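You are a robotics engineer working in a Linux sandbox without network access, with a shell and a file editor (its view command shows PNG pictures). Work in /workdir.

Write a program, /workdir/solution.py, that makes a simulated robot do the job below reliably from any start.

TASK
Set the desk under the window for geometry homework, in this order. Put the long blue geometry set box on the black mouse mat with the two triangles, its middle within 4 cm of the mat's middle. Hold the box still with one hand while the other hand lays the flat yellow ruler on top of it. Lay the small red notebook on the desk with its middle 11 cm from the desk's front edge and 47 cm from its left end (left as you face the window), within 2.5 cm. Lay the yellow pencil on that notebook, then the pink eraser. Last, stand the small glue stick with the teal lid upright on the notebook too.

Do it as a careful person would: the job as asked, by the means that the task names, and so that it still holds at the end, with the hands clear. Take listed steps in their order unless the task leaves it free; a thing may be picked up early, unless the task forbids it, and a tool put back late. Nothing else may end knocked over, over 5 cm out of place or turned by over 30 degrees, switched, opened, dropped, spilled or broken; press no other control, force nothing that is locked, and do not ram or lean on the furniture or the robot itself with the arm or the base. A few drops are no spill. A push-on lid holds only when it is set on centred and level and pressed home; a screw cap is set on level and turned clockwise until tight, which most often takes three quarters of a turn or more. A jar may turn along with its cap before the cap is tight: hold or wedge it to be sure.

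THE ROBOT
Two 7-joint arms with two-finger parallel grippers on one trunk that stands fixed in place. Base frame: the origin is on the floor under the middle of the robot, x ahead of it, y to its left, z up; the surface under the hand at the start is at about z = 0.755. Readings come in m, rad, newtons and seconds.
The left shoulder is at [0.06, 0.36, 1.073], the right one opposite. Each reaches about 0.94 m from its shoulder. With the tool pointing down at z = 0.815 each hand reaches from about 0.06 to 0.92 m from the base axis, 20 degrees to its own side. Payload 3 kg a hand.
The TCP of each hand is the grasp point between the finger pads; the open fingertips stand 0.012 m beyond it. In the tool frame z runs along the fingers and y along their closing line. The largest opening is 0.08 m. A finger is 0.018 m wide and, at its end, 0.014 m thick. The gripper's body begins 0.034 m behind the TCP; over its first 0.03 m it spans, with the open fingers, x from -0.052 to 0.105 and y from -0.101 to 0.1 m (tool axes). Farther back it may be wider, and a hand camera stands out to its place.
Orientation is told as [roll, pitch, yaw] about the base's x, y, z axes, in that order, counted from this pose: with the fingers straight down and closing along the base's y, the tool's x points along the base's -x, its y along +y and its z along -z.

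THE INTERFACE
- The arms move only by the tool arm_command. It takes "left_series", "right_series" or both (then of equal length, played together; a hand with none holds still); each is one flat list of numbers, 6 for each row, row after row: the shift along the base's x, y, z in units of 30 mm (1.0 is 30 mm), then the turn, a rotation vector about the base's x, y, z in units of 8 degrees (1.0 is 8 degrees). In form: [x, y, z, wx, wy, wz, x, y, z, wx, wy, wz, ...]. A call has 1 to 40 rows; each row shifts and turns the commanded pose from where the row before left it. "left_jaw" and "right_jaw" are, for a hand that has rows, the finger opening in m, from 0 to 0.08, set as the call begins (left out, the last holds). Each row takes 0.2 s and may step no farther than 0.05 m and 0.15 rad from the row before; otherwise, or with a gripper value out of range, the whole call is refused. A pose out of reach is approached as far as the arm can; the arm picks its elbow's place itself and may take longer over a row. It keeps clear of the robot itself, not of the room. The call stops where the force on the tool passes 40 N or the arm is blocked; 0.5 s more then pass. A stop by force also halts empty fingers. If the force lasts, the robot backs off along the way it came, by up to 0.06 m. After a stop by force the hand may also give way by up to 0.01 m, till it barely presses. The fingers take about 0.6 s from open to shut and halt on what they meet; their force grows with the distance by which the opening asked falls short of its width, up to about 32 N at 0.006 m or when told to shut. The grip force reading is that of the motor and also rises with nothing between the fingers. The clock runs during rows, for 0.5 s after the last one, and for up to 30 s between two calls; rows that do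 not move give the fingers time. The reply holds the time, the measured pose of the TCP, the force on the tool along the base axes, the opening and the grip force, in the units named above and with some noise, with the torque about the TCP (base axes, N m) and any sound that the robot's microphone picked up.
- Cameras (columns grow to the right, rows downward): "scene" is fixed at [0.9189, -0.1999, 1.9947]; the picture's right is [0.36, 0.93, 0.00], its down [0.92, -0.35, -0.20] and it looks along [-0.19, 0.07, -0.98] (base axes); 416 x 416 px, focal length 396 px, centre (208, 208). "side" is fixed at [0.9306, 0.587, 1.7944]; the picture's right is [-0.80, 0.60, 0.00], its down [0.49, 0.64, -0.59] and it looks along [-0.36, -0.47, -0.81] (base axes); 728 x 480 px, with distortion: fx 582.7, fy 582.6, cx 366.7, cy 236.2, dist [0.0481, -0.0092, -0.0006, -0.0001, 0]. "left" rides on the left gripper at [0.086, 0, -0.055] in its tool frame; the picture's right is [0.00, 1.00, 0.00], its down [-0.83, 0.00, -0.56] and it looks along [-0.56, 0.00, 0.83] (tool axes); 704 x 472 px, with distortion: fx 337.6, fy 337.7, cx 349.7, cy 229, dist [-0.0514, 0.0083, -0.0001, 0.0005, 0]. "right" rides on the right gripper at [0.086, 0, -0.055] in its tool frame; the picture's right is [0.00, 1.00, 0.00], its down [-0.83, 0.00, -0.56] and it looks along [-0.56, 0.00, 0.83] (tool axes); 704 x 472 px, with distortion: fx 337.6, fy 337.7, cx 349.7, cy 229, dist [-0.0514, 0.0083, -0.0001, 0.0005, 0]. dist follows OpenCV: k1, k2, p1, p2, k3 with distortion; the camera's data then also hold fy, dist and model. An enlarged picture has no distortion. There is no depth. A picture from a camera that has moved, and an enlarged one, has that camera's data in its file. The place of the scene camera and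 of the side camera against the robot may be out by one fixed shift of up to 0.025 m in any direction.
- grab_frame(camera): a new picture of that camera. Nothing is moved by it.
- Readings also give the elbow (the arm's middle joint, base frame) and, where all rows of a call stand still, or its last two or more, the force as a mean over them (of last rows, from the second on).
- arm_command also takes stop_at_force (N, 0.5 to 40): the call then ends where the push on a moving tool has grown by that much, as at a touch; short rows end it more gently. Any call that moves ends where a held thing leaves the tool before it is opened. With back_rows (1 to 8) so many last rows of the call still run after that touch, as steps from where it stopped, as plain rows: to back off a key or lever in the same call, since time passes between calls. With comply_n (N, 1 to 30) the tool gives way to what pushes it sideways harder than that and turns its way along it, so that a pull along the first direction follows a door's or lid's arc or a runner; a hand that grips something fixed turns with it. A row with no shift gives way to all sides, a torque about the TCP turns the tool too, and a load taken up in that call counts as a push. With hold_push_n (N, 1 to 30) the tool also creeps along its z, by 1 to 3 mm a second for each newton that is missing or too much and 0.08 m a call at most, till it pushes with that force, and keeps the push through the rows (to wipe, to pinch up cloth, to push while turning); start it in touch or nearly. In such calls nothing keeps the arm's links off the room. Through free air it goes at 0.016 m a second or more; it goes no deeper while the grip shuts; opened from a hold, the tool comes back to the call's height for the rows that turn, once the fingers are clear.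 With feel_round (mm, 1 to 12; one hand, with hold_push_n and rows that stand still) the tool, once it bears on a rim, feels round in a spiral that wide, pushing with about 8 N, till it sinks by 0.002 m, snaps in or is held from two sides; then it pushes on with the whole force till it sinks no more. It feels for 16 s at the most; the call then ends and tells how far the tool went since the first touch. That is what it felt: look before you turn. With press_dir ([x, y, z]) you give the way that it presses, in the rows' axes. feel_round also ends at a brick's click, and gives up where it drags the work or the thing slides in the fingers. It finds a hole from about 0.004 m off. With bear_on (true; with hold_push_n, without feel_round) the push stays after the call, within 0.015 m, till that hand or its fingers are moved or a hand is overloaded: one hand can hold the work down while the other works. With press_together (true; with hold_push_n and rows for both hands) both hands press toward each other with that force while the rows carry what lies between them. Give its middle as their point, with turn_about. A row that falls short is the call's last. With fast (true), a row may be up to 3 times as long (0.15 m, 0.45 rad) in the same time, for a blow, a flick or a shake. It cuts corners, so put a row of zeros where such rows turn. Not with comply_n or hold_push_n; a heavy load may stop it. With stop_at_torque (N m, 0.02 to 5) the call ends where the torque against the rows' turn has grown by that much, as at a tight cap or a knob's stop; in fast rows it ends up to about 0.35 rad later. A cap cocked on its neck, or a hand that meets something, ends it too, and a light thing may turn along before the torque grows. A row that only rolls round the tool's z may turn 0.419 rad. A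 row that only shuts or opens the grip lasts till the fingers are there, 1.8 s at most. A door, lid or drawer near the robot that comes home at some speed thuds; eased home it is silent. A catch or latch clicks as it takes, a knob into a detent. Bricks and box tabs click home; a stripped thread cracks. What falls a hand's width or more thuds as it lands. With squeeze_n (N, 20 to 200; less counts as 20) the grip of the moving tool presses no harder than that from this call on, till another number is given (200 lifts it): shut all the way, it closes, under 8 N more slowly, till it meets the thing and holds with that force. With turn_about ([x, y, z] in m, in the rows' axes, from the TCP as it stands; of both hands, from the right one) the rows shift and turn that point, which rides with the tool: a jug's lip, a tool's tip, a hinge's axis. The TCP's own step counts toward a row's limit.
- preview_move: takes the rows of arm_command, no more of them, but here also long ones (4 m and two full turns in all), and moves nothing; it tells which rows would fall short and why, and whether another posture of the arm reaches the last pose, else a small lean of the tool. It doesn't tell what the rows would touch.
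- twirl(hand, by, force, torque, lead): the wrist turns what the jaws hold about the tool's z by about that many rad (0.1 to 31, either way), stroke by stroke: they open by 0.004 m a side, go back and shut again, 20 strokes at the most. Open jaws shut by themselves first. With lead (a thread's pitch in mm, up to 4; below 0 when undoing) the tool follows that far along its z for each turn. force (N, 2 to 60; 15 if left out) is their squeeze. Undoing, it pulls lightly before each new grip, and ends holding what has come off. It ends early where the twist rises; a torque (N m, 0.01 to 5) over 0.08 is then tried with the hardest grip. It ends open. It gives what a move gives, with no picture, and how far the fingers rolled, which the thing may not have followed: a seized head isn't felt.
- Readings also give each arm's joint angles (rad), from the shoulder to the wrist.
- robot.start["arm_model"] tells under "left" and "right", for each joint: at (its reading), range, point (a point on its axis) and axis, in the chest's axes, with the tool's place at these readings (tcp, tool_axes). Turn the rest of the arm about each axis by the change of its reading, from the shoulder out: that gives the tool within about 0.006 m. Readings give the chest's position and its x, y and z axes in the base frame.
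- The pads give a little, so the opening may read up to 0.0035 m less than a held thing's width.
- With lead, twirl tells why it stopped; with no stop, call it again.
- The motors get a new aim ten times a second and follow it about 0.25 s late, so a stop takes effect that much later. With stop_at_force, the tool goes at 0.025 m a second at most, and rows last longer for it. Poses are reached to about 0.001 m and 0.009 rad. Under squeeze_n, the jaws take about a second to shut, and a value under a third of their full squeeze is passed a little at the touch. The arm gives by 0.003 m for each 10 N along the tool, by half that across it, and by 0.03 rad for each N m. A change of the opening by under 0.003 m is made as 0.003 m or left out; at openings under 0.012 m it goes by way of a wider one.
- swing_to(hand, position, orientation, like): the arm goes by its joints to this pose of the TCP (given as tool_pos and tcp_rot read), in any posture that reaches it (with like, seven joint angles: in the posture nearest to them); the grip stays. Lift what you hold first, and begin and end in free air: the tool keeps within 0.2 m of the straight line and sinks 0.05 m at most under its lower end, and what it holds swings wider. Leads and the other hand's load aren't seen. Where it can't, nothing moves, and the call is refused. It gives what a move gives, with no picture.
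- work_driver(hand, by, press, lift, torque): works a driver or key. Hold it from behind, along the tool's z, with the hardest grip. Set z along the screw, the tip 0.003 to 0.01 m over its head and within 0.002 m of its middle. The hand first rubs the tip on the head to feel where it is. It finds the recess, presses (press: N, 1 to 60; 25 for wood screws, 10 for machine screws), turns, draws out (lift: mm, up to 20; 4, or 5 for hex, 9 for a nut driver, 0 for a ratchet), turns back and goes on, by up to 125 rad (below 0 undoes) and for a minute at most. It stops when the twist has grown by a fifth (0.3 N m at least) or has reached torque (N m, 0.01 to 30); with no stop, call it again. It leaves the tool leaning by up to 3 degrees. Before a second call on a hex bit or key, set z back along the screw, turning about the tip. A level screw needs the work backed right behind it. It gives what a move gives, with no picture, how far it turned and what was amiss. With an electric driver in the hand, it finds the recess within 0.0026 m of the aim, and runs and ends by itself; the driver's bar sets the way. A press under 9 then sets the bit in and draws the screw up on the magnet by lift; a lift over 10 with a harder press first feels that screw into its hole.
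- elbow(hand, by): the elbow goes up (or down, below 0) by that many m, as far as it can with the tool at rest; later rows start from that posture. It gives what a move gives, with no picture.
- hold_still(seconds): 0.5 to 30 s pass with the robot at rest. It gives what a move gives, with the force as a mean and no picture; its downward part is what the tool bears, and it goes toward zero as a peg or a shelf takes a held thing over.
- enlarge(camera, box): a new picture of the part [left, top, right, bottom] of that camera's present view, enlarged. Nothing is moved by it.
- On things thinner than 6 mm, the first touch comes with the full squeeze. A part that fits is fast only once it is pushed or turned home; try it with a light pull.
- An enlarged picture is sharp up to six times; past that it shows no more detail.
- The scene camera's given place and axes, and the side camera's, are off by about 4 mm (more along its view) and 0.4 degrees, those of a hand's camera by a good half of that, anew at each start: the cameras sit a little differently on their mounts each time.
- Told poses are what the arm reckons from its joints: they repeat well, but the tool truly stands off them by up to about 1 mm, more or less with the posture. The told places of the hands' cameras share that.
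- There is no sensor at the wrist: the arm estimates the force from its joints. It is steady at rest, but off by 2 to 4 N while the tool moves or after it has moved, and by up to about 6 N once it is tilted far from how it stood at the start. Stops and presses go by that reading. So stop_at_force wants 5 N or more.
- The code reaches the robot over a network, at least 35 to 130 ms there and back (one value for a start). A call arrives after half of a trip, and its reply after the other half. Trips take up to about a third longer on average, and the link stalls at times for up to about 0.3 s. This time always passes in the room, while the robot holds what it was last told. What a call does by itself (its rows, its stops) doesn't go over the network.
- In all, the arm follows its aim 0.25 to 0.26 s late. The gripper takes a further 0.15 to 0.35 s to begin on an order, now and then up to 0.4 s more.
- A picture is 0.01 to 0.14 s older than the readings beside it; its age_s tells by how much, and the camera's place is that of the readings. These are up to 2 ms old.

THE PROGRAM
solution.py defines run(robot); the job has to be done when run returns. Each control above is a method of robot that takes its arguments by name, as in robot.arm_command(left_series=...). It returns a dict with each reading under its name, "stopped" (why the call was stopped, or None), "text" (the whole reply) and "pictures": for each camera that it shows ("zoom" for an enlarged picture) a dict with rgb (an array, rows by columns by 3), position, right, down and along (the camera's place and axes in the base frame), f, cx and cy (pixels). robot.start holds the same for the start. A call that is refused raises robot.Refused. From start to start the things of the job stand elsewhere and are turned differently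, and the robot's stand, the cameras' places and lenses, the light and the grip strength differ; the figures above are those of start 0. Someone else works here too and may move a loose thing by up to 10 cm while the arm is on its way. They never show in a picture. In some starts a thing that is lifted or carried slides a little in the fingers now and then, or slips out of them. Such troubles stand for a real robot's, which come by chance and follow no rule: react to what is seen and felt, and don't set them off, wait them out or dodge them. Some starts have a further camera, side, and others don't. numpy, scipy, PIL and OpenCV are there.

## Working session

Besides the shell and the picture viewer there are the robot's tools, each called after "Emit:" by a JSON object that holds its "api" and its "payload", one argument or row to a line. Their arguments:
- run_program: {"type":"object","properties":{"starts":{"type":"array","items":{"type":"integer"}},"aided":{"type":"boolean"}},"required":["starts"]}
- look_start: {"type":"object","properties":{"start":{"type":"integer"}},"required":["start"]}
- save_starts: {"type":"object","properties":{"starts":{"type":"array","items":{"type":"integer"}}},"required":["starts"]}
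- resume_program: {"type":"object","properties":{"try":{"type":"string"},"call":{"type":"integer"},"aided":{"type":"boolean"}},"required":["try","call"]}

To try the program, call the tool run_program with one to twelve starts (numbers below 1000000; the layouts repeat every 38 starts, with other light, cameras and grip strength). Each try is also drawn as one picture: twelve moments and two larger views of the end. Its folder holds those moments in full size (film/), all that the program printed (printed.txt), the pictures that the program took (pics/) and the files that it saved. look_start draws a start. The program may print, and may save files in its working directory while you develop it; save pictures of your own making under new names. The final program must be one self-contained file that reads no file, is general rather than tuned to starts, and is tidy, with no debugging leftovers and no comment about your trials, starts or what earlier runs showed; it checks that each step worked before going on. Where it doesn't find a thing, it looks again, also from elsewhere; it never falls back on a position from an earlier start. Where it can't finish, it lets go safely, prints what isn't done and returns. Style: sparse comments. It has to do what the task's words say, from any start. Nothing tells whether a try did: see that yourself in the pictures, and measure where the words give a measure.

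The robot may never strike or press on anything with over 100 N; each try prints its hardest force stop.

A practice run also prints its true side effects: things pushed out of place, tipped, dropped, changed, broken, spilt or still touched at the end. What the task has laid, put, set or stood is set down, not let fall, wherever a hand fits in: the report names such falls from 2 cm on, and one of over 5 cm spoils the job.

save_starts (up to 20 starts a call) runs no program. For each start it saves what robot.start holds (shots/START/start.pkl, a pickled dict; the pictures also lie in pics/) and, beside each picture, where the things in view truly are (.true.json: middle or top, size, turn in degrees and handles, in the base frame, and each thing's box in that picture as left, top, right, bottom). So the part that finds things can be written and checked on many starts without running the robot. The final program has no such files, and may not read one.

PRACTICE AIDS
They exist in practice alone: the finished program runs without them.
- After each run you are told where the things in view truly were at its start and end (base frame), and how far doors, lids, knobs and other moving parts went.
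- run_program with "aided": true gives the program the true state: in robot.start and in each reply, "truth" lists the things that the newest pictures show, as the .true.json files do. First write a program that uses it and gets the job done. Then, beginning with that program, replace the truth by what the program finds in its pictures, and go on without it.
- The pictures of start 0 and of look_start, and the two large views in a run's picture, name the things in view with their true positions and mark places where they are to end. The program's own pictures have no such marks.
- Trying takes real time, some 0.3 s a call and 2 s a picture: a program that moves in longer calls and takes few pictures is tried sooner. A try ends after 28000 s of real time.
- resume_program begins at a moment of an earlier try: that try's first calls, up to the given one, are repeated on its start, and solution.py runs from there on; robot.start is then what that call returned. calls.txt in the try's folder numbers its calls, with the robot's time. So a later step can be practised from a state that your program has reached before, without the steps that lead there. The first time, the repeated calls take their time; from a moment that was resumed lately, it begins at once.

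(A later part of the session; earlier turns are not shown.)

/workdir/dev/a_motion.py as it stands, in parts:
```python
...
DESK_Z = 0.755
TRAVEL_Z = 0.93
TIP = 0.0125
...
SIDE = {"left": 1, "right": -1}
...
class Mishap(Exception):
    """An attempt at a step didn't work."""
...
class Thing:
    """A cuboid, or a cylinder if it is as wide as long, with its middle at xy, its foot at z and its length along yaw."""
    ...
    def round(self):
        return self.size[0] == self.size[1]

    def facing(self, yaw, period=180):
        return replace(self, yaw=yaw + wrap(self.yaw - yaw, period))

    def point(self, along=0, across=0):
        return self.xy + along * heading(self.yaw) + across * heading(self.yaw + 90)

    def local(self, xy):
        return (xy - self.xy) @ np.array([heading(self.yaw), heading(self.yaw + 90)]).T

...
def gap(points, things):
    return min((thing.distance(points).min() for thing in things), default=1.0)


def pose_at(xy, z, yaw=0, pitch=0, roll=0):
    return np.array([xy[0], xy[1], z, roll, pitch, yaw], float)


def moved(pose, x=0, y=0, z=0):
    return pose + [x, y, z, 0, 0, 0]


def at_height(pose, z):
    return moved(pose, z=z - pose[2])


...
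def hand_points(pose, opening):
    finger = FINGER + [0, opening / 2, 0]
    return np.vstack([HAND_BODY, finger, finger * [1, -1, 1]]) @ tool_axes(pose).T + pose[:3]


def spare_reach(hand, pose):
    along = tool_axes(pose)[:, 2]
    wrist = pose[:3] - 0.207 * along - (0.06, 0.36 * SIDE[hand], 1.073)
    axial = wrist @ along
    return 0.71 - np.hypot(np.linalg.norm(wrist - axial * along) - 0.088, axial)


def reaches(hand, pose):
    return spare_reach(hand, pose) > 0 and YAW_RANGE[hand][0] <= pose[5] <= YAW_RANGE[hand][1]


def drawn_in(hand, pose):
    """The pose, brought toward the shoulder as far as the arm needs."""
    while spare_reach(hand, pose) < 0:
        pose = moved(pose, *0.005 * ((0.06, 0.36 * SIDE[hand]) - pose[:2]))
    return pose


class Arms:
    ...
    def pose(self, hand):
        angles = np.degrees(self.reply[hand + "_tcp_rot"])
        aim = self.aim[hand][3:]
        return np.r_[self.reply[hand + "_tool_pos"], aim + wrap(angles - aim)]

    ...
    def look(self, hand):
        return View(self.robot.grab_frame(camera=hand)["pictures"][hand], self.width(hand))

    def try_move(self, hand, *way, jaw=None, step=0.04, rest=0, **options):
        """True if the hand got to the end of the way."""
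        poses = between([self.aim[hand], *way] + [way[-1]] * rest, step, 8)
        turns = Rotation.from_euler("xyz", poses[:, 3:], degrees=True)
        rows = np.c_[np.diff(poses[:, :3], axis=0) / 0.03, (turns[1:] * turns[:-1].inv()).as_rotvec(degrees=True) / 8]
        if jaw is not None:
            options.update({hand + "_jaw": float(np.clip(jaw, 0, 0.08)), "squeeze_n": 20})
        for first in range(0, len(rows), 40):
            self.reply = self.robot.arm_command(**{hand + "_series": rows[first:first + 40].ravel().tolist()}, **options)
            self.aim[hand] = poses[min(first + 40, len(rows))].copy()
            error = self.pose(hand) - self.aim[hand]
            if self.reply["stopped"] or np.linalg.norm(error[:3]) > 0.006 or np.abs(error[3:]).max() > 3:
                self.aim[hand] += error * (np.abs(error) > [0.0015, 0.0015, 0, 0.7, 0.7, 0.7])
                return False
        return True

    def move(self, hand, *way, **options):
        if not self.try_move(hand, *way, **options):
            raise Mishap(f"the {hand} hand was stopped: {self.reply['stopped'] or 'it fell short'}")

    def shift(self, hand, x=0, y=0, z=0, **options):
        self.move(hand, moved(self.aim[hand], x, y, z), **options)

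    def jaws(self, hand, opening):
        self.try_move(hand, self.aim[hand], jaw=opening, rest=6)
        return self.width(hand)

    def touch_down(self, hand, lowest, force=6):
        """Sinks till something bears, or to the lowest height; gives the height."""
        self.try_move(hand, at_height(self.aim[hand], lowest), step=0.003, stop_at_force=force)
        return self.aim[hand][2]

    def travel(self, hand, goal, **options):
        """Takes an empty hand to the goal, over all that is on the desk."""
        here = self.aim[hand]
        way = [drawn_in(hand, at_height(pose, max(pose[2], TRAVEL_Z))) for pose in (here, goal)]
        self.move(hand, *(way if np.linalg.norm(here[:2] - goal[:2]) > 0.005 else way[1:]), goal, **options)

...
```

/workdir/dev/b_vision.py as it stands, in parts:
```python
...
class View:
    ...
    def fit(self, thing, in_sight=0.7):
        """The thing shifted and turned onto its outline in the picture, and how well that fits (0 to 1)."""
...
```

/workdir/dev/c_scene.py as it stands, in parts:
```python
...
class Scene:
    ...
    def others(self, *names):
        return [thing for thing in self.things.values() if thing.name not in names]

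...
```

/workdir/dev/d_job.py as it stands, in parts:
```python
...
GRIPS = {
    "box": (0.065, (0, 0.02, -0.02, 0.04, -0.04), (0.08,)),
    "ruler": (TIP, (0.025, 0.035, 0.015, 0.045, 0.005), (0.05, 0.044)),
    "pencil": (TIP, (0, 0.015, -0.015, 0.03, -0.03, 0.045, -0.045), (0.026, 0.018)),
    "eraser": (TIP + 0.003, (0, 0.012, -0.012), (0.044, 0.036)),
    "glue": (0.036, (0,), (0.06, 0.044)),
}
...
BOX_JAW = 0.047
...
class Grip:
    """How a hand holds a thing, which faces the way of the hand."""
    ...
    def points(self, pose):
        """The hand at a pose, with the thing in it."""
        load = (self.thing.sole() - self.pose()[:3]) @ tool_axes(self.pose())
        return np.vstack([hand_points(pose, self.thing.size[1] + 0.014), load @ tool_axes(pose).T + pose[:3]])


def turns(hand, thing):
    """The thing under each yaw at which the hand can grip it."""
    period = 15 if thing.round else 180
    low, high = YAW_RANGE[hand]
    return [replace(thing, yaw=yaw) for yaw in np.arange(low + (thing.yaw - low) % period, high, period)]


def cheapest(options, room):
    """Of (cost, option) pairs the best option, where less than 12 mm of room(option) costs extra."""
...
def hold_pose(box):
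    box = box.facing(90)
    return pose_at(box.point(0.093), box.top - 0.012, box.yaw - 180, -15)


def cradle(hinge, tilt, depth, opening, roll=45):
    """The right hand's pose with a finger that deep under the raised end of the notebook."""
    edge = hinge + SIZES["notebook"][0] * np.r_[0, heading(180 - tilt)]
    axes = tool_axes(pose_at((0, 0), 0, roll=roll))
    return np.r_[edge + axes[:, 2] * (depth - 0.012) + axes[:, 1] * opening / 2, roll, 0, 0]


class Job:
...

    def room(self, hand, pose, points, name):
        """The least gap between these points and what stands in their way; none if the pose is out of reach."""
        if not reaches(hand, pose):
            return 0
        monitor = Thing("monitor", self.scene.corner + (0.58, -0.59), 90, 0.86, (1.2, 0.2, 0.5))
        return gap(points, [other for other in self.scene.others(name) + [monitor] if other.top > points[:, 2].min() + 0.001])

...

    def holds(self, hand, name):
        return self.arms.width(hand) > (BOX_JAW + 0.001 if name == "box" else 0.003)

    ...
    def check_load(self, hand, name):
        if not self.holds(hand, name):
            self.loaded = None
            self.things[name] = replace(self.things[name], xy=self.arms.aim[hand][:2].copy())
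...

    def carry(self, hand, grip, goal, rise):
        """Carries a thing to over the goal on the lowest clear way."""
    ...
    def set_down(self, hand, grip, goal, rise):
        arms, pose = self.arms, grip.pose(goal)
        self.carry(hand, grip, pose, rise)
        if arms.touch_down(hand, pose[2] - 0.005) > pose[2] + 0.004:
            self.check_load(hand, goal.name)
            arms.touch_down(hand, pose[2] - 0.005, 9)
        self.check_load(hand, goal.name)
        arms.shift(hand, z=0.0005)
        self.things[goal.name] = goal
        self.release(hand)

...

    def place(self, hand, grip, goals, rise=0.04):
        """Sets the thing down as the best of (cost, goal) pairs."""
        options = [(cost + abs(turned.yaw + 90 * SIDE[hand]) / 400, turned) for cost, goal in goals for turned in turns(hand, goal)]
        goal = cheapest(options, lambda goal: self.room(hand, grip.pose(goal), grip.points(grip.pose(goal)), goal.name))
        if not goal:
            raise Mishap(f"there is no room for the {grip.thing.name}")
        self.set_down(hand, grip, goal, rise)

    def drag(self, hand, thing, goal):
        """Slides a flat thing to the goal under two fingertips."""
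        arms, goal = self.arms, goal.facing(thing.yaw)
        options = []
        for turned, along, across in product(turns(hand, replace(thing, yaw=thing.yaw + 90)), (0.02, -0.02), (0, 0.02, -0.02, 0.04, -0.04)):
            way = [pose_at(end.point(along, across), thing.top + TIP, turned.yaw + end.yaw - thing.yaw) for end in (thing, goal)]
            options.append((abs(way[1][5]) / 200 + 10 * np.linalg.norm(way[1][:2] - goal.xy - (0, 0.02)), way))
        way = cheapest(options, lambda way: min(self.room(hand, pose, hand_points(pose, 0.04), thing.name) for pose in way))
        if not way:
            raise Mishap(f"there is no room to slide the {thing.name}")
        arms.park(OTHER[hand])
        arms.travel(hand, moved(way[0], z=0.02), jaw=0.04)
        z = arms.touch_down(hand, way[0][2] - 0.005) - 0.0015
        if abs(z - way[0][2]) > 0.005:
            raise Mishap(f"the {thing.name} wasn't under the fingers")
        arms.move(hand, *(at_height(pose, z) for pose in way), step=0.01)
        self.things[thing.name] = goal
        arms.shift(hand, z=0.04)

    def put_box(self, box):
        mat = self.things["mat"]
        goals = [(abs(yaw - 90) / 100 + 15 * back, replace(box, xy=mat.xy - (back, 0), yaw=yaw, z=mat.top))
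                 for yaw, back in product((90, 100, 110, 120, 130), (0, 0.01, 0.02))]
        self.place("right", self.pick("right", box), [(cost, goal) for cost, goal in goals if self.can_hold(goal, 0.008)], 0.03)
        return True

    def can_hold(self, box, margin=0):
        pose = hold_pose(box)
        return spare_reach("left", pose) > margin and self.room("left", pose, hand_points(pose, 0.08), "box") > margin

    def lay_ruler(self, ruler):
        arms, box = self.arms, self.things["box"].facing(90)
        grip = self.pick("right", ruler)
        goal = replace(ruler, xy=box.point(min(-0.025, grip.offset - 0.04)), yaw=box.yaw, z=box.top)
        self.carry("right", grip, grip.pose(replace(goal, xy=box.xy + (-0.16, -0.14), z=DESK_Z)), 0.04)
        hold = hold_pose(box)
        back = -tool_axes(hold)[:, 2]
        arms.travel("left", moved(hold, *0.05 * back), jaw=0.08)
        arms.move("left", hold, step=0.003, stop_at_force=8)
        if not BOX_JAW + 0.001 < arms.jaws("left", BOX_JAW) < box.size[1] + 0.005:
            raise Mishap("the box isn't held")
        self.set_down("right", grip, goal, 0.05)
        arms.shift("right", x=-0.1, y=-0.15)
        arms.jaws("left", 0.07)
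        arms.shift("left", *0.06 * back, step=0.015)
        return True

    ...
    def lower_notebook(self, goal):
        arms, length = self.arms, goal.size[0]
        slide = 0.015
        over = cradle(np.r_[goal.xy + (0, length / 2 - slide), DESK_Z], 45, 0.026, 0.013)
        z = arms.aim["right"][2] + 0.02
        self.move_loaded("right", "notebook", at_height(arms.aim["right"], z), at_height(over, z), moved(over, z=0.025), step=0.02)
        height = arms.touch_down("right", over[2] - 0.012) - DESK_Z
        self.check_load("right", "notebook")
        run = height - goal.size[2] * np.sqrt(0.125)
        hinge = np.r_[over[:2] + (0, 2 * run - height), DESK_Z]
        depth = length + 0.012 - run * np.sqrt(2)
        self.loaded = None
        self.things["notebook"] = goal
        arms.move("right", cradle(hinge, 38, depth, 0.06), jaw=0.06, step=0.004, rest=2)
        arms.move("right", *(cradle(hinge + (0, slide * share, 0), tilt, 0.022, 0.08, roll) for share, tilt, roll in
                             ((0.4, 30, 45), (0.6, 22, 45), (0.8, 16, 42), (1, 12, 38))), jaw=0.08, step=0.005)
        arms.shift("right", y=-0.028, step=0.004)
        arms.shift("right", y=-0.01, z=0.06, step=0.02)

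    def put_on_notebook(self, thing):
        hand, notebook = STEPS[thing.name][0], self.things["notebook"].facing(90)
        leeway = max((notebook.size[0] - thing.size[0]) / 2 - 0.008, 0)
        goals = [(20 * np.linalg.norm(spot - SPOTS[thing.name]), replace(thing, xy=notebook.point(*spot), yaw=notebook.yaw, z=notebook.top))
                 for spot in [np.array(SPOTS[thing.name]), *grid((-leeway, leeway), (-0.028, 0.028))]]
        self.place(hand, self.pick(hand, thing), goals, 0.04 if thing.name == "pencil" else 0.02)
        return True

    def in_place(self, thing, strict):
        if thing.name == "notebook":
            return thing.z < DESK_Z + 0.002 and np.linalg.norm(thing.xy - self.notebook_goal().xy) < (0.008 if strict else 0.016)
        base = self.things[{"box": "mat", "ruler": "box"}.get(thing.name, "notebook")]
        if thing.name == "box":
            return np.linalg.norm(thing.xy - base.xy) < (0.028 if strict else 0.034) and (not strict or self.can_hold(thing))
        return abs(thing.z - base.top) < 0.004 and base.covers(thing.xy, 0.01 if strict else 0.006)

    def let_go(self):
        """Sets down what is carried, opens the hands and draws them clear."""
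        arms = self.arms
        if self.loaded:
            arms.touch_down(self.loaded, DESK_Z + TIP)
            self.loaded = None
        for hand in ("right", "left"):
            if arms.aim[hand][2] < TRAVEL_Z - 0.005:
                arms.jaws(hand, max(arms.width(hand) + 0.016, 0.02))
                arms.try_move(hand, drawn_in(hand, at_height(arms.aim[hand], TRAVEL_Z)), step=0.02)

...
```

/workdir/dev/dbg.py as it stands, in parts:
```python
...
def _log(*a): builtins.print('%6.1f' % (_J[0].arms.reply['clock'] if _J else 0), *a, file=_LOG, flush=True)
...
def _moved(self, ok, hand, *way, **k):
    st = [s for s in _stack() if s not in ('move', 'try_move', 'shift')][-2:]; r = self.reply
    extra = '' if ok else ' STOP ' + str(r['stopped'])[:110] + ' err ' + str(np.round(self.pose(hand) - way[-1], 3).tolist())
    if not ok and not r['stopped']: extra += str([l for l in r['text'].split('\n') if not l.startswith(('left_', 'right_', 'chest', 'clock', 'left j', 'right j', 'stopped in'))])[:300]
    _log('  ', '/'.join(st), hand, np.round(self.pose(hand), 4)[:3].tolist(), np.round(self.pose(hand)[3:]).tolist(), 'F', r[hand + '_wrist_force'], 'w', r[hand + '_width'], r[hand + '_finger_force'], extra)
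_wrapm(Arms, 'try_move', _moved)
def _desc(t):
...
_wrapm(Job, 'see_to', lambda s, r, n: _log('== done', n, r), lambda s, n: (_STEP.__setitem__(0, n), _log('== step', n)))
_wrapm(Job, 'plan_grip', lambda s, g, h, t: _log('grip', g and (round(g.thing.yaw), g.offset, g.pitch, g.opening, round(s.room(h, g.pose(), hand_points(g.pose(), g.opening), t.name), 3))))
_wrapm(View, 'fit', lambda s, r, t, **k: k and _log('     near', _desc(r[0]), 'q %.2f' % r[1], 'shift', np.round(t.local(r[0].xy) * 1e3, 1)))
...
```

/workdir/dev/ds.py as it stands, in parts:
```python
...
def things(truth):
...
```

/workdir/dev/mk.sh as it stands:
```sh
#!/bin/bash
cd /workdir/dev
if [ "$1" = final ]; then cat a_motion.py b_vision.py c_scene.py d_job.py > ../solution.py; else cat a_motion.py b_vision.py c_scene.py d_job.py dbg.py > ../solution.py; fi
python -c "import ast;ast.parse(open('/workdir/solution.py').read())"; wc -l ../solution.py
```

```bash
cd /workdir/dev; python - <<'E'
s=open('a_motion.py').read()
s=s.replace('''            error = self.pose(hand) - self.aim[hand]
            if self.reply["stopped"] or np.linalg.norm(error[:3]) > 0.006 or np.abs(error[3:]).max() > 3:
                self.aim[hand] += error * (np.abs(error) > [0.0015, 0.0015, 0, 0.7, 0.7, 0.7])
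                return False
''','''            error = self.pose(hand) - self.aim[hand]
            short = self.reply["stopped"] or np.linalg.norm(error[:3]) > 0.008 or np.abs(error[3:]).max() > 3
            self.aim[hand] += error * (np.abs(error) > [0.0018, 0.0018, 0 if short else 0.0025, 0.7, 0.7, 0.7])
            if short:
                return False
''')
s=s.replace('''    def touch_down(self, hand, lowest, force=6):
        """Sinks till something bears, or to the lowest height; gives the height."""
        self.try_move(hand, at_height(self.aim[hand], lowest), step=0.003, stop_at_force=force)
        return self.aim[hand][2]
''','''    def touch_down(self, hand, goal, beyond=0.005, force=6):
        """Sinks to the goal and a little beyond, or till something bears; gives the height over the goal."""
        level = at_height(goal, self.aim[hand][2] - 0.001)
        self.try_move(hand, level, moved(goal, z=-beyond), step=0.003, stop_at_force=force)
        return self.aim[hand][2] - goal[2]
''')
s=s.replace("    while spare_reach(hand, pose) < 0:\n","    while spare_reach(hand, pose) < 0.008:\n")
s=s.replace('''        way = [drawn_in(hand, at_height(pose, max(pose[2], TRAVEL_Z))) for pose in (here, goal)]
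        self.move(hand, *(way if np.linalg.norm(here[:2] - goal[:2]) > 0.005 else way[1:]), goal, **options)''','''        way = [drawn_in(hand, at_height(pose, max(pose[2], TRAVEL_Z))) for pose in (here, goal)]
        self.move(hand, *way, goal, **options)''')
open('a_motion.py','w').write(s)

s=open('d_job.py').read()
a=s.index('    def room(self'); b=s.index('    def holds(')
s=s[:a]+'''    def room(self, hand, pose, points, *ignored):
        """The least gap between these points and what stands in their way; none if the pose is out of reach."""
        if not reaches(hand, pose):
            return 0
        monitor = Thing("monitor", self.scene.corner + (0.58, -0.59), 90, 0.86, (1.2, 0.2, 0.5))
        return gap(points, [other for other in self.scene.others(*ignored) + [monitor] if other.top > points[:, 2].min() + 0.001])

    def plan_grip(self, hand, thing, usable=bool):
        _, offsets, openings = GRIPS[thing.name]
        options = [(0.05 * rank + abs(pitch) / 20 + abs(turned.yaw + 80 * SIDE[hand]) / 400, Grip(turned, offset, pitch, opening))
                   for turned, (rank, offset), opening, pitch in product(turns(hand, thing), enumerate(offsets), openings, (0, -10, 10))]

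        def room(grip):
            space = self.room(hand, grip.pose(), hand_points(grip.pose(), grip.opening))
            return space if space > 0 and usable(grip) else 0

        return cheapest(options, room)

    def plan_place(self, hand, grip, goals):
        options = [(cost + abs(turned.yaw + 90 * SIDE[hand]) / 400, turned) for cost, goal in goals for turned in turns(hand, goal)]
        return cheapest(options, lambda goal: self.room(hand, grip.pose(goal), grip.points(grip.pose(goal)), goal.name))

    def pick(self, hand, grip):
        arms, thing = self.arms, grip.thing
        arms.travel(hand, at_height(grip.pose(), thing.top + 0.04), jaw=grip.opening)
        first, _ = arms.look(hand).fit(thing, in_sight=0.3)
        second, quality = arms.look(hand).fit(first, in_sight=0.3)
        along, across = thing.local(second.xy)
        if quality < 0.2 or abs(along) > 0.02 or abs(across) > 0.009 or abs(thing.local(first.xy)[1] - across) > 0.002:
            raise Mishap(f"the {thing.name} has moved")
        grip.thing = replace(thing, xy=thing.point(along * thing.round, across))
        if arms.touch_down(hand, grip.pose(), 0.005 if GRIPS[thing.name][0] == TIP else 0) > 0.005:
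            raise Mishap(f"a finger met something beside the {thing.name}")
        width = arms.jaws(hand, BOX_JAW if thing.name == "box" else 0)
        if not self.holds(hand, thing.name) or width > thing.size[1] + 0.005:
            raise Mishap(f"the {thing.name} wasn't gripped")
        self.loaded = hand

'''+s[b:]
s=s.replace('''        if arms.touch_down(hand, pose[2] - 0.005) > pose[2] + 0.004:
            self.check_load(hand, goal.name)
            arms.touch_down(hand, pose[2] - 0.005, 9)
        self.check_load(hand, goal.name)
        arms.shift(hand, z=0.0005)
''','''        if arms.touch_down(hand, pose) > 0.004:
            self.check_load(hand, goal.name)
            arms.touch_down(hand, pose, force=8)
        self.check_load(hand, goal.name)
''')
a=s.index('    def place(self'); b=s.index('    def drag(')
s=s[:a]+'''    def transfer(self, hand, thing, goals, rise):
        """Takes a thing to the best of (cost, goal) pairs."""
        grip = self.plan_grip(hand, thing, lambda grip: self.plan_place(hand, grip, goals))
        if not grip:
            raise Mishap(f"there is no room to move the {thing.name}")
        self.pick(hand, grip)
        self.set_down(hand, grip, self.plan_place(hand, grip, goals), rise)

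'''+s[b:]
s=s.replace('''        z = arms.touch_down(hand, way[0][2] - 0.005) - 0.0015
        if abs(z - way[0][2]) > 0.005:
            raise Mishap(f"the {thing.name} wasn't under the fingers")
        arms.move(hand, *(at_height(pose, z) for pose in way), step=0.01)''','''        height = arms.touch_down(hand, way[0])
        if abs(height) > 0.004:
            raise Mishap(f"the {thing.name} wasn't under the fingers")
        arms.move(hand, *(moved(pose, z=height - 0.0015) for pose in way), step=0.01)''')
a=s.index('        goals = [(abs(yaw - 90)'); b=s.index('        self.carry("right", grip, grip.pose(replace(goal')
s=s[:a]+'''        goals = [(abs(yaw - 90) / 100 + 15 * back, replace(box, xy=mat.xy - (back, 0), yaw=yaw, z=mat.top))
                 for yaw, back in product(range(80, 135, 5), (0, 0.008, 0.016, 0.024))]
        self.transfer("right", box, [(cost, goal) for cost, goal in goals if self.suits_both_hands(goal, 0.007)], 0.03)
        return True

    def suits_both_hands(self, box, margin=0):
        box = box.facing(90)
        hold, lay = hold_pose(box), pose_at(box.point(-0.05), box.top + 0.06, box.yaw)
        return min(spare_reach("left", hold), spare_reach("right", lay), self.room("left", hold, hand_points(hold, 0.08), "box")) > margin

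    def lay_ruler(self, ruler):
        arms, box = self.arms, self.things["box"].facing(90)
        grip = self.plan_grip("right", ruler)
        if not grip:
            raise Mishap("there is no room to grip the ruler")
        self.pick("right", grip)
        goal = replace(ruler, xy=box.point(min(-0.025, grip.offset - 0.04)), yaw=box.yaw, z=box.top)
'''+s[b:]
s=s.replace("self.can_hold(thing)","self.suits_both_hands(thing)").replace("(0.028 if strict else 0.034)","(0.031 if strict else 0.036)")
s=s.replace('''        slide = 0.015
        over = cradle(np.r_[goal.xy + (0, length / 2 - slide), DESK_Z], 45, 0.026, 0.013)''','''        # Its lower end creeps to the left while the upper one is let down.
        over = cradle(np.r_[goal.xy + (0, length / 2 - 0.024), DESK_Z], 45, 0.026, 0.013)''')
s=s.replace('''height = arms.touch_down("right", over[2] - 0.012) - DESK_Z''','''height = over[2] + arms.touch_down("right", over, 0.012) - DESK_Z''')
s=s.replace('''        arms.move("right", *(cradle(hinge + (0, slide * share, 0), tilt, 0.022, 0.08, roll) for share, tilt, roll in
                             ((0.4, 30, 45), (0.6, 22, 45), (0.8, 16, 42), (1, 12, 38))), jaw=0.08, step=0.005)''','''        arms.move("right", *(cradle(hinge + (0, 0.004, 0), tilt, 0.023, 0.08, roll)
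                             for tilt, roll in ((30, 45), (22, 45), (16, 42), (12, 38))), jaw=0.08, step=0.005)''')
s=s.replace('''self.place(hand, self.pick(hand, thing), goals, 0.04''','''self.transfer(hand, thing, goals, 0.04''')
s=s.replace('''arms.touch_down(self.loaded, DESK_Z + TIP)''','''arms.touch_down(self.loaded, at_height(arms.aim[self.loaded], DESK_Z + TIP))''')
s=s.replace('''"ruler": (TIP, (0.025, 0.035, 0.015, 0.045, 0.005), (0.05, 0.044)),''','''"ruler": (TIP, (0.025, 0.035, 0.015, 0.045, 0.005), (0.052, 0.047, 0.042)),''')
s=s.replace('''(0.026, 0.018)),''','''(0.026, 0.021, 0.016)),''').replace('''(0.044, 0.036)),''','''(0.044, 0.04, 0.035)),''').replace('''(0.06, 0.044)),''','''(0.056, 0.044, 0.036)),''').replace('''(0.08,)),''','''(0.08, 0.066)),''')
open('d_job.py','w').write(s)
s=open('dbg.py').read()
s=s.replace("""    if not ok and not r['stopped']: extra += str([l for l in r['text'].split('\\n') if not l.startswith(('left_', 'right_', 'chest', 'clock', 'left j', 'right j', 'stopped in'))])[:300]
""","""    odd = [l for l in r['text'].split('\\n') if l and not l.startswith(('left_', 'right_', 'chest', 'clock', 'left j', 'right j', 'stopped in'))]
    if odd: extra += ' ODD ' + str(odd)[:300]
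    if ok and np.linalg.norm((self.pose(hand) - way[-1])[:3]) > .0025: extra += ' DRIFT ' + str(np.round(self.pose(hand) - way[-1], 4).tolist())
    extra = extra.replace('the force on the tool changed by as much as was asked', 'touch').replace('stopped in ', '')
""").replace("lambda s, g, h, t: _log('grip'","lambda s, g, h, t, *a: _log('grip'").replace("round(s.room(h, g.pose(), hand_points(g.pose(), g.opening), t.name), 3)","round(float(s.room(h, g.pose(), hand_points(g.pose(), g.opening), t.name)), 3)")
open('dbg.py','w').write(s)
E
./mk.sh
cat > /workdir/dev/sm.sh <<'E'
#!/bin/bash
# short view of logs
for d in /workdir/runs/$1*; do echo "#### $(basename $d)"; grep -n "!!\|ODD\|DRIFT\|STOP" $d/log.txt | grep -v "touch_down.*touch;" | cut -c1-${2:-260}; done
E
chmod +x sm.sh
```

```text
912 ../solution.py
```

Emit:
{"api": "run_program", "payload": {
  "starts": [10,2,5,11],
  "aided": true
}}

```text
start 10: the program ran to its end; ended at 328 s after 131 calls; force stops 0; side effects: none; picture: runs/010_start10/film.png
truly, at the start (base frame, m): geometry set box middle [0.747, -0.53, 0.797], turned -171.0 degrees; mouse mat middle [0.82, -0.12, 0.756], turned -90.0 degrees; ruler middle [0.601, -0.128, 0.756], turned -90.0 degrees; notebook middle [0.66, 0.318, 0.81], turned 1.0 degrees; window desk top [0.84, -0.1, 0.755], turned -90.0 degrees; pencil middle [0.645, -0.185, 0.758], turned -93.0 degrees; big pink eraser middle [0.588, -0.383, 0.764], turned -103.0 degrees; glue stick middle [0.76, 0.08, 0.78], turned -90.0 degrees; workbook middle [0.699, 0.313, 0.798], turned -83.0 degrees; earphone case middle [0.77, 0.315, 0.828], turned -85.0 degrees; workbook middle [0.697, 0.317, 0.789], turned -84.0 degrees; workbook middle [0.702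, 0.312, 0.781], turned -90.0 degrees; workbook middle [0.7, 0.316, 0.774], turned -86.0 degrees; glue stick lid middle [0.76, 0.08, 0.812], turned -90.0 degrees; workbook middle [0.703, 0.315, 0.767], turned -86.0 degrees; workbook middle [0.702, 0.313, 0.759], turned -83.0 degrees
truly, at the end (base frame, m): geometry set box middle [0.81, -0.132, 0.8], turned -70.0 degrees; mouse mat middle [0.82, -0.12, 0.756], turned -90.0 degrees; ruler middle [0.819, -0.156, 0.844], turned -71.0 degrees; notebook middle [0.667, 0.247, 0.81], turned -1.0 degrees; window desk top [0.84, -0.1, 0.755], turned -90.0 degrees; pencil middle [0.645, -0.185, 0.758], turned -93.0 degrees; big pink eraser middle [0.588, -0.383, 0.764], turned -103.0 degrees; glue stick middle [0.76, 0.08, 0.78], turned -90.0 degrees; pen middle [0.6, -0.56, 0.759], turned -90.0 degrees
truly, parts that move: desk lamp head turns from 0 (shut) to 50 (open) degrees: 0.1 at the start, 0.1 to 0.1 on the way, 0.1 at the end; monitor power key slides from 0 (shut) to 2 (open) mm: -0 at the start, -0 to -0 on the way, -0 at the end; grey laptop lid turns from 0 (shut) to 110 (open) degrees: -0 at the start, -0 to -0 on the way, -0 at the end; desk lamp key slides from 0 (shut) to 2 (open) mm: -0 at the start, -0 to -0 on the way, -0 at the end; hand fan rotor turns from 0 (shut) to 360 (open) degrees: -0 at the start, -0 to -0 on the way, -0 at the end
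Trying again: the notebook wasn't gripped.
Trying again: the notebook wasn't gripped.
Trying again: the notebook wasn't gripped.
Trying again: the notebook wasn't gripped.
Trying again: the notebook wasn't gripped.
Not done: the notebook at its place, the pencil on the notebook, the eraser on the notebook, the glue stick on the notebook.

start 2: the program ran to its end; ended at 333 s after 142 calls; force stops 0; side effects: none; picture: runs/010_start2/film.png
truly, at the start (base frame, m): geometry set box middle [0.807, -0.518, 0.797], turned 125.0 degrees; mouse mat middle [0.82, -0.07, 0.756], turned -90.0 degrees; ruler middle [0.602, -0.083, 0.756], turned -105.0 degrees; notebook middle [0.66, 0.368, 0.81], turned 1.0 degrees; window desk top [0.84, -0.05, 0.755], turned -90.0 degrees; pencil middle [0.67, -0.12, 0.758], turned -90.0 degrees; big pink eraser middle [0.649, -0.478, 0.764], turned 46.0 degrees; glue stick middle [0.76, 0.13, 0.78], turned -90.0 degrees; glue stick lid middle [0.76, 0.13, 0.812], turned -90.0 degrees; workbook middle [0.699, 0.363, 0.798], turned -83.0 degrees; workbook middle [0.697, 0.367, 0.789], turned -84.0 degrees; workbook middle [0.702, 0.362, 0.781], turned -90.0 degrees; workbook middle [0.7, 0.366, 0.774], turned -86.0 degrees; workbook middle [0.703, 0.365, 0.767], turned -86.0 degrees; earphone case middle [0.77, 0.365, 0.828], turned -85.0 degrees; workbook middle [0.702, 0.363, 0.759], turned -83.0 degrees
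truly, at the end (base frame, m): geometry set box middle [0.802, -0.069, 0.8], turned 95.0 degrees; mouse mat middle [0.82, -0.07, 0.756], turned -90.0 degrees; ruler middle [0.805, -0.097, 0.844], turned -85.0 degrees; notebook middle [0.642, 0.069, 0.762], turned -1.0 degrees; window desk top [0.84, -0.05, 0.755], turned -90.0 degrees; pencil middle [0.619, 0.061, 0.772], turned -90.0 degrees; big pink eraser middle [0.663, 0.04, 0.777], turned 90.0 degrees; glue stick middle [0.658, 0.106, 0.794], turned -98.0 degrees; pen middle [0.6, -0.51, 0.759], turned -90.0 degrees; workbook middle [0.699, 0.362, 0.798], turned -83.0 degrees; workbook middle [0.697, 0.367, 0.789], turned -84.0 degrees; workbook middle [0.702, 0.362, 0.781], turned -90.0 degrees
truly, parts that move: desk lamp head turns from 0 (shut) to 50 (open) degrees: 0.1 at the start, 0.1 to 0.1 on the way, 0.1 at the end; monitor power key slides from 0 (shut) to 2 (open) mm: -0 at the start, -0 to -0 on the way, -0 at the end; grey laptop lid turns from 0 (shut) to 110 (open) degrees: -0 at the start, -0 to -0 on the way, -0 at the end; desk lamp key slides from 0 (shut) to 2 (open) mm: -0 at the start, -0 to -0 on the way, -0 at the end
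The desk is set.

start 5: the program ran to its end; ended at 277 s after 129 calls; force stops 0; side effects: none; picture: runs/010_start5/film.png
truly, at the start (base frame, m): geometry set box middle [0.581, -0.314, 0.797], turned -147.0 degrees; mouse mat middle [0.77, -0.07, 0.756], turned -90.0 degrees; ruler middle [0.516, -0.017, 0.756], turned -93.0 degrees; notebook middle [0.61, 0.368, 0.81], turned 1.0 degrees; window desk top [0.79, -0.05, 0.755], turned -90.0 degrees; pencil middle [0.716, -0.291, 0.758], turned -99.0 degrees; big pink eraser middle [0.723, -0.458, 0.764], turned 159.0 degrees; glue stick middle [0.71, 0.13, 0.78], turned -90.0 degrees; earphone case middle [0.72, 0.365, 0.828], turned -85.0 degrees; workbook middle [0.649, 0.363, 0.798], turned -83.0 degrees; glue stick lid middle [0.71, 0.13, 0.812], turned -90.0 degrees; workbook middle [0.647, 0.367, 0.789], turned -84.0 degrees; workbook middle [0.652, 0.362, 0.781], turned -90.0 degrees; workbook middle [0.65, 0.366, 0.774], turned -86.0 degrees; workbook middle [0.653, 0.365, 0.767], turned -86.0 degrees; workbook middle [0.652, 0.363, 0.759], turned -83.0 degrees
truly, at the end (base frame, m): geometry set box middle [0.771, -0.072, 0.8], turned -90.0 degrees; mouse mat middle [0.77, -0.07, 0.756], turned -90.0 degrees; ruler middle [0.772, -0.097, 0.844], turned -90.0 degrees; notebook middle [0.593, 0.066, 0.762], turned 0.0 degrees; window desk top [0.79, -0.05, 0.755], turned -90.0 degrees; pencil middle [0.716, -0.291, 0.758], turned -99.0 degrees; big pink eraser middle [0.723, -0.458, 0.764], turned 159.0 degrees; glue stick middle [0.71, 0.13, 0.78], turned -90.0 degrees; pen middle [0.55, -0.51, 0.759], turned -90.0 degrees; workbook middle [0.649, 0.362,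 0.798], turned -83.0 degrees; workbook middle [0.647, 0.367, 0.789], turned -84.0 degrees; workbook middle [0.652, 0.362, 0.781], turned -90.0 degrees; workbook middle [0.65, 0.366, 0.774], turned -86.0 degrees; workbook middle [0.653, 0.365, 0.767], turned -86.0 degrees; workbook middle [0.652, 0.363, 0.759], turned -83.0 degrees; earphone case middle [0.72, 0.365, 0.828], turned -85.0 degrees
truly, parts that move: desk lamp head turns from 0 (shut) to 50 (open) degrees: 0.1 at the start, 0.1 to 0.1 on the way, 0.1 at the end; monitor power key slides from 0 (shut) to 2 (open) mm: -0 at the start, -0 to -0 on the way, -0 at the end; grey laptop lid turns from 0 (shut) to 110 (open) degrees: -0 at the start, -0 to -0 on the way, -0 at the end; desk lamp key slides from 0 (shut) to 2 (open) mm: -0 at the start, -0 to -0 on the way, -0 at the end
Trying again: the box slipped out.
Trying again: there is no room to move the pencil.
Trying again: there is no room to move the pencil.
Trying again: there is no room to move the pencil.
Trying again: there is no room to move the pencil.
Trying again: there is no room to move the pencil.
Trying again: there is no room to move the pencil.
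Trying again: there is no room to move the pencil.
Trying again: there is no room to move the pencil.
Trying again: there is no room to move the pencil.
Trying again: there is no room to move the pencil.
Not done: the pencil on the notebook, the eraser on the notebook, the glue stick on the notebook.

start 11: the program ran to its end; ended at 319 s after 127 calls; force stops 0; side effects: none; picture: runs/010_start11/film.png
truly, at the start (base frame, m): geometry set box middle [0.6, -0.31, 0.797], turned -90.0 degrees; mouse mat middle [0.72, -0.07, 0.756], turned -90.0 degrees; ruler middle [0.57, -0.078, 0.756], turned 113.0 degrees; notebook middle [0.56, 0.368, 0.81], turned 1.0 degrees; window desk top [0.74, -0.05, 0.755], turned -90.0 degrees; pencil middle [0.519, -0.317, 0.758], turned -98.0 degrees; big pink eraser middle [0.573, -0.53, 0.764], turned 62.0 degrees; glue stick middle [0.66, 0.13, 0.78], turned -90.0 degrees; earphone case middle [0.67, 0.365, 0.828], turned -85.0 degrees; workbook middle [0.599, 0.363, 0.798], turned -83.0 degrees; workbook middle [0.597, 0.367, 0.789], turned -84.0 degrees; glue stick lid middle [0.66, 0.13, 0.812], turned -90.0 degrees; workbook middle [0.602, 0.363, 0.781], turned -90.0 degrees; workbook middle [0.6, 0.367, 0.774], turned -86.0 degrees; workbook middle [0.603, 0.365, 0.767], turned -86.0 degrees; workbook middle [0.602, 0.364, 0.759], turned -83.0 degrees
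truly, at the end (base frame, m): geometry set box middle [0.726, -0.067, 0.8], turned -90.0 degrees; mouse mat middle [0.72, -0.07, 0.756], turned -90.0 degrees; ruler middle [0.727, -0.103, 0.844], turned 90.0 degrees; notebook middle [0.565, 0.302, 0.81], turned 0.0 degrees; window desk top [0.74, -0.05, 0.755], turned -90.0 degrees; pencil middle [0.519, -0.317, 0.758], turned -98.0 degrees; big pink eraser middle [0.573, -0.53, 0.764], turned 62.0 degrees; glue stick middle [0.66, 0.13, 0.78], turned -90.0 degrees; pen middle [0.5, -0.51, 0.759], turned -90.0 degrees; workbook middle [0.599, 0.363, 0.798], turned -83.0 degrees; workbook middle [0.597, 0.367, 0.789], turned -84.0 degrees; workbook middle [0.602, 0.362, 0.781], turned -90.0 degrees; workbook middle [0.6, 0.366, 0.774], turned -86.0 degrees; workbook middle [0.603, 0.365, 0.767], turned -86.0 degrees; workbook middle [0.602, 0.364, 0.759], turned -83.0 degrees; earphone case middle [0.671, 0.365, 0.828], turned -85.0 degrees
truly, parts that move: desk lamp head turns from 0 (shut) to 50 (open) degrees: 0.1 at the start, 0.1 to 0.1 on the way, 0.1 at the end; monitor power key slides from 0 (shut) to 2 (open) mm: -0 at the start, -0 to -0 on the way, -0 at the end; grey laptop lid turns from 0 (shut) to 110 (open) degrees: -0 at the start, -0 to -0 on the way, -0 at the end; desk lamp key slides from 0 (shut) to 2 (open) mm: -0 at the start, -0 to -0 on the way, -0 at the end; hand fan rotor turns from 0 (shut) to 360 (open) degrees: -0 at the start, -0 to -0 on the way, -0 at the end
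Trying again: the notebook wasn't gripped.
Trying again: the notebook wasn't gripped.
Trying again: the notebook wasn't gripped.
Trying again: the notebook wasn't gripped.
Trying again: the notebook wasn't gripped.
Not done: the notebook at its place, the pencil on the notebook, the eraser on the notebook, the glue stick on the notebook.
```

```bash
cd /workdir/dev; ./sm.sh 010 | head -40; grep -n "scoop\|truth notebook" ../runs/010_start10/log.txt | head -12 | cut -c1-200;  grep -n -B6 -A22 "box slipped" ../runs/010_start5/log.txt | cut -c1-200 | grep -v "spot"; grep -n -m1 -B12 "no room" ../runs/010_start5/log.txt | cut -c1-200
```

```text
#### 010_start10
110: 151.8 !! Trying again: the notebook wasn't gripped.
133: 193.2 !! Trying again: the notebook wasn't gripped.
156: 234.9 !! Trying again: the notebook wasn't gripped.
175: 269.0    scoop/travel right [0.6656, 0.1455, 0.8179] [45.0, 0.0, 0.0] F [-0.4, 0.1, 2.0] w 0.0749 0.0  DRIFT [-0.0025, 0.0, 0.0009, -0.0228, 0.1146, 0.0]
179: 277.6 !! Trying again: the notebook wasn't gripped.
198: 310.6    scoop/travel right [0.6697, 0.1428, 0.8181] [45.0, 0.0, -0.0] F [0.4, -0.9, 1.0] w 0.0746 0.1  DRIFT [0.0006, -0.0023, 0.0011, -0.0801, 0.2292, -0.2865]
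202: 319.2 !! Trying again: the notebook wasn't gripped.
207: 327.6 !! Not done: the notebook at its place, the pencil on the notebook, the eraser on the notebook, the glue stick on the notebook.
#### 010_start11
80: 102.5    park/travel left [0.3585, 0.4782, 1.0513] [0.0, 0.0, -0.0] F [0.9, -0.6, 1.4] w 0.0702 0.1  DRIFT [-0.0015, -0.0018, 0.0013, 0.0, 0.1719, -0.1719]
107: 145.4 !! Trying again: the notebook wasn't gripped.
127: 180.8    lay_notebook/scoop right [0.5685, 0.2346, 0.8172] [45.0, -0.0, 0.0] F [-0.1, 1.9, 2.5] w 0.0746 0.1  DRIFT [-0.0014, -0.0024, 0.0002, -0.0228, -0.1146, 0.1146]
130: 186.9 !! Trying again: the notebook wasn't gripped.
153: 228.3 !! Trying again: the notebook wasn't gripped.
176: 269.8 !! Trying again: the notebook wasn't gripped.
199: 310.3 !! Trying again: the notebook wasn't gripped.
204: 318.6 !! Not done: the notebook at its place, the pencil on the notebook, the eraser on the notebook, the glue stick on the notebook.
#### 010_start2
78:  94.5    carry/move_loaded right [0.8074, -0.1243, 0.9054] [0.0, 0.0, 95.0] F [-2.3, -3.9, 1.5] w 0.0331 18.1  DRIFT [0.0007, -0.0025, -0.0001, 0.1146, 0.1146, 0.0598]
108: 147.0    scoop/travel right [0.6767, 0.1926, 0.8188] [45.0, 0.0, 0.0] F [1.0, -1.4, -0.1] w 0.0749 0.2  DRIFT [0.0031, 0.0012, 0.0018, -0.0228, 0.1719, 0.1146]
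244: 332.8 !! The desk is set.
#### 010_start5
48:  40.0    carry/move_loaded right [0.6299, -0.25, 0.8528] [0.0, 0.0, 48.0] F [0.1, -0.7, 0.5] w 0.0472 0.1  STOP row 5 (right hand): the held thing left the tool; the commanded pose is now the measured one err [-0.141, -0.178, -0.0, 0.115, 0.115, -42.273]
49:  40.0 !! Trying again: the box slipped out.
158: 212.9 !! Trying again: there is no room to move the pencil.
167: 219.4 !! Trying again: there is no room to move the pencil.
176: 225.9 !! Trying again: there is no room to move the pencil.
185: 232.5 !! Trying again: there is no room to move the pencil.
194: 239.1 !! Trying again: there is no room to move the pencil.
203: 245.8 !! Trying again: there is no room to move the pencil.
212: 252.3 !! Trying again: there is no room to move the pencil.
221: 258.9 !! Trying again: there is no room to move the pencil.
230: 265.4 !! Trying again: there is no room to move the pencil.
239: 272.1 !! Trying again: there is no room to move the pencil.
242: 277.4 !! Not done: the pencil on the notebook, the eraser on the notebook, the glue stick on the notebook.
101: 132.9    truth notebook [0.66, 0.318, 0.81] -> [0.668, 0.213, 0.81] yaw 0.0 tilt 0
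106: 143.1    scoop/travel right [0.67, 0.1428, 0.8175] [45.0, 0.0, 0.0] F [1.1, -1.5, 1.5] w 0.0749 0.1 
107: 145.5    lay_notebook/scoop right [0.6693, 0.1823, 0.8162] [45.0, 0.0, 0.0] F [0.5, -1.2, 1.3] w 0.0749 0.0 
108: 149.4    lay_notebook/scoop right [0.669, 0.224, 0.9176] [45.0, 0.0, 0.0] F [0.7, -1.4, 0.9] w 0.0752 0.2 
109: 151.8    lay_notebook/scoop right [0.6695, 0.2025, 0.8955] [45.0, 0.0, 0.0] F [0.6, -0.9, 0.4] w 0.0257 0.1 
115: 163.2    truth notebook [0.668, 0.213, 0.81] -> [0.668, 0.244, 0.81] yaw 0.0 tilt 0
124: 174.3    truth notebook [0.668, 0.244, 0.81] -> [0.668, 0.217, 0.81] yaw 0.0 tilt 0
129: 184.8    scoop/travel right [0.6692, 0.1472, 0.8168] [45.0, 1.0, -0.0] F [0.0, -0.8, 1.7] w 0.0746 0.1 
130: 187.0    lay_notebook/scoop right [0.6695, 0.1848, 0.8159] [45.0, 1.0, -0.0] F [0.2, -0.1, 1.7] w 0.0746 0.0 
131: 190.8    lay_notebook/scoop right [0.6689, 0.2271, 0.9173] [45.0, 1.0, -0.0] F [-0.5, -2.4, 0.2] w 0.0746 0.2 
132: 193.2    lay_notebook/scoop right [0.6693, 0.2053, 0.8954] [45.0, 0.0, -0.0] F [-0.9, -0.6, 0.6] w 0.0251 0.7 
138: 204.8    truth notebook [0.668, 0.217, 0.81] -> [0.667, 0.245, 0.81] yaw -1.0 tilt 0
43-  29.9      near box [0.579, -0.314] 33 z0.755 err [-2.0, 0.0] dz 0 q 0.98 shift [-1.7  0.9]
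44-  29.9 pic 7 near_box right
45-  29.9      near box [0.579, -0.314] 33 z0.755 err [-2.0, 0.0] dz 0 q 0.99 shift [-0.3  0.2]
46-  35.0    pick/touch_down right [0.5808, -0.3131, 0.8189] [0.0, 0.0, 33.0] F [0.1, 0.9, 0.2] w 0.0799 0.0 
47-  38.4    pick/jaws right [0.5807, -0.3131, 0.8192] [0.0, 0.0, 33.0] F [-0.8, 1.3, 0.4] w 0.0492 9.9 
48-  40.0    carry/move_loaded right [0.6299, -0.25, 0.8528] [0.0, 0.0, 48.0] F [0.1, -0.7, 0.5] w 0.0472 0.1  STOP row 5 (right hand): the held thing left the tool; the commanded pose is now the meas
49:  40.0 !! Trying again: the box slipped out.
50-  42.4    let_go/jaws right [0.6297, -0.2499, 0.8526] [0.0, 0.0, 48.0] F [-0.5, -0.5, 0.0] w 0.063 0.0 
51-  43.8    see_to/let_go right [0.6298, -0.2503, 0.9298] [0.0, 0.0, 48.0] F [0.3, -0.2, -0.3] w 0.063 0.0 
52-  46.8    view/travel right [0.6201, -0.25, 1.0399] [0.0, 15.0, 0.0] F [-1.1, -0.6, -0.3] w 0.0799 0.0 
53-  46.8    truth box [0.581, -0.314, 0.797] -> [0.584, -0.31, 0.797] yaw -145.0 tilt 0
54-  46.8 pic 8 look_box right
56-  48.7    view/travel right [0.5746, -0.3096, 1.04] [0.0, 15.0, 0.0] F [-0.6, -1.1, 0.0] w 0.0799 0.1 
57-  48.7 pic 9 look_box right
60-  48.7 grip (35, 0, 0, 0.08, 0.288)
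61-  51.7    pick/travel right [0.5842, -0.3094, 0.8799] [0.0, 0.0, 35.0] F [0.3, 0.7, 1.0] w 0.0799 0.1 
62-  51.7 pic 10 near_box right
63-  51.7      near box [0.583, -0.309] 35 z0.755 err [-1.0, 1.0] dz 0 q 0.99 shift [-1.4  0.6]
64-  51.7 pic 11 near_box right
65-  51.7      near box [0.583, -0.309] 35 z0.755 err [-1.0, 1.0] dz 0 q 0.99 shift [0. 0.]
66-  56.8    pick/touch_down right [0.5843, -0.309, 0.819] [0.0, 0.0, 35.0] F [-0.7, 0.3, 0.3] w 0.0799 0.0 
67-  60.0    pick/jaws right [0.5845, -0.309, 0.8193] [0.0, 0.0, 35.0] F [-0.8, 0.2, 0.0] w 0.0495 6.7 
68-  63.2    carry/move_loaded right [0.7711, -0.0724, 0.8527] [0.0, 0.0, 90.0] F [-0.9, -0.4, -1.7] w 0.0495 7.0 
69-  66.7    set_down/touch_down right [0.7714, -0.0725, 0.8223] [0.0, -0.0, 90.0] F [-0.4, 0.1, -0.9] w 0.0495 7.4  STOP row 13 (right hand): touch; the commanded pose now  err [0.001, -0.001, 0.004,
70-  69.0    release/jaws right [0.7714, -0.0725, 0.8222] [0.0, -0.0, 90.0] F [0.0, 0.1, 1.3] w 0.0653 0.0 
71-  70.3    set_down/release right [0.7712, -0.073, 0.8762] [0.0, -0.0, 90.0] F [0.3, -0.3, 0.0] w 0.0653 0.1 
146- 200.8      spot box [0.682, 0.006] 183 z0.758 err [-89.0, 78.0] dz 0 q 0.24 x0.57
147- 200.8 == done notebook True
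148- 200.8 == step pencil
149- 205.0    park/travel left [0.3601, 0.4789, 1.0498] [-0.0, 0.0, -0.0] F [-0.5, -0.7, 0.1] w 0.0799 0.2 
150- 209.8    view/travel right [0.533, 0.201, 1.0107] [0.0, 15.0, 0.0] F [0.6, 0.0, -0.6] w 0.0799 0.0 
151- 209.8 pic 21 look_pencil right
152- 209.8      spot pencil [0.634, 0.282] 8 z0.803 err [-82.0, 573.0] dz 48 q 0.33 x0.59
153- 212.9    view/travel right [0.5195, 0.1867, 1.0109] [0.0, 15.0, 60.0] F [-0.6, -1.6, -1.6] w 0.0799 0.1 
154- 212.9 pic 22 look_pencil right
155- 212.9      spot pencil [0.665, 0.361] 97 z0.803 err [-51.0, 652.0] dz 48 q 0.61 x1.09
156- 212.9      spot pile [0.652, 0.24] 96 z0.755 err [3.0, -122.0] dz -38 q 0.23 x0.66
157- 212.9 grip None
158: 212.9 !! Trying again: there is no room to move the pencil.
```

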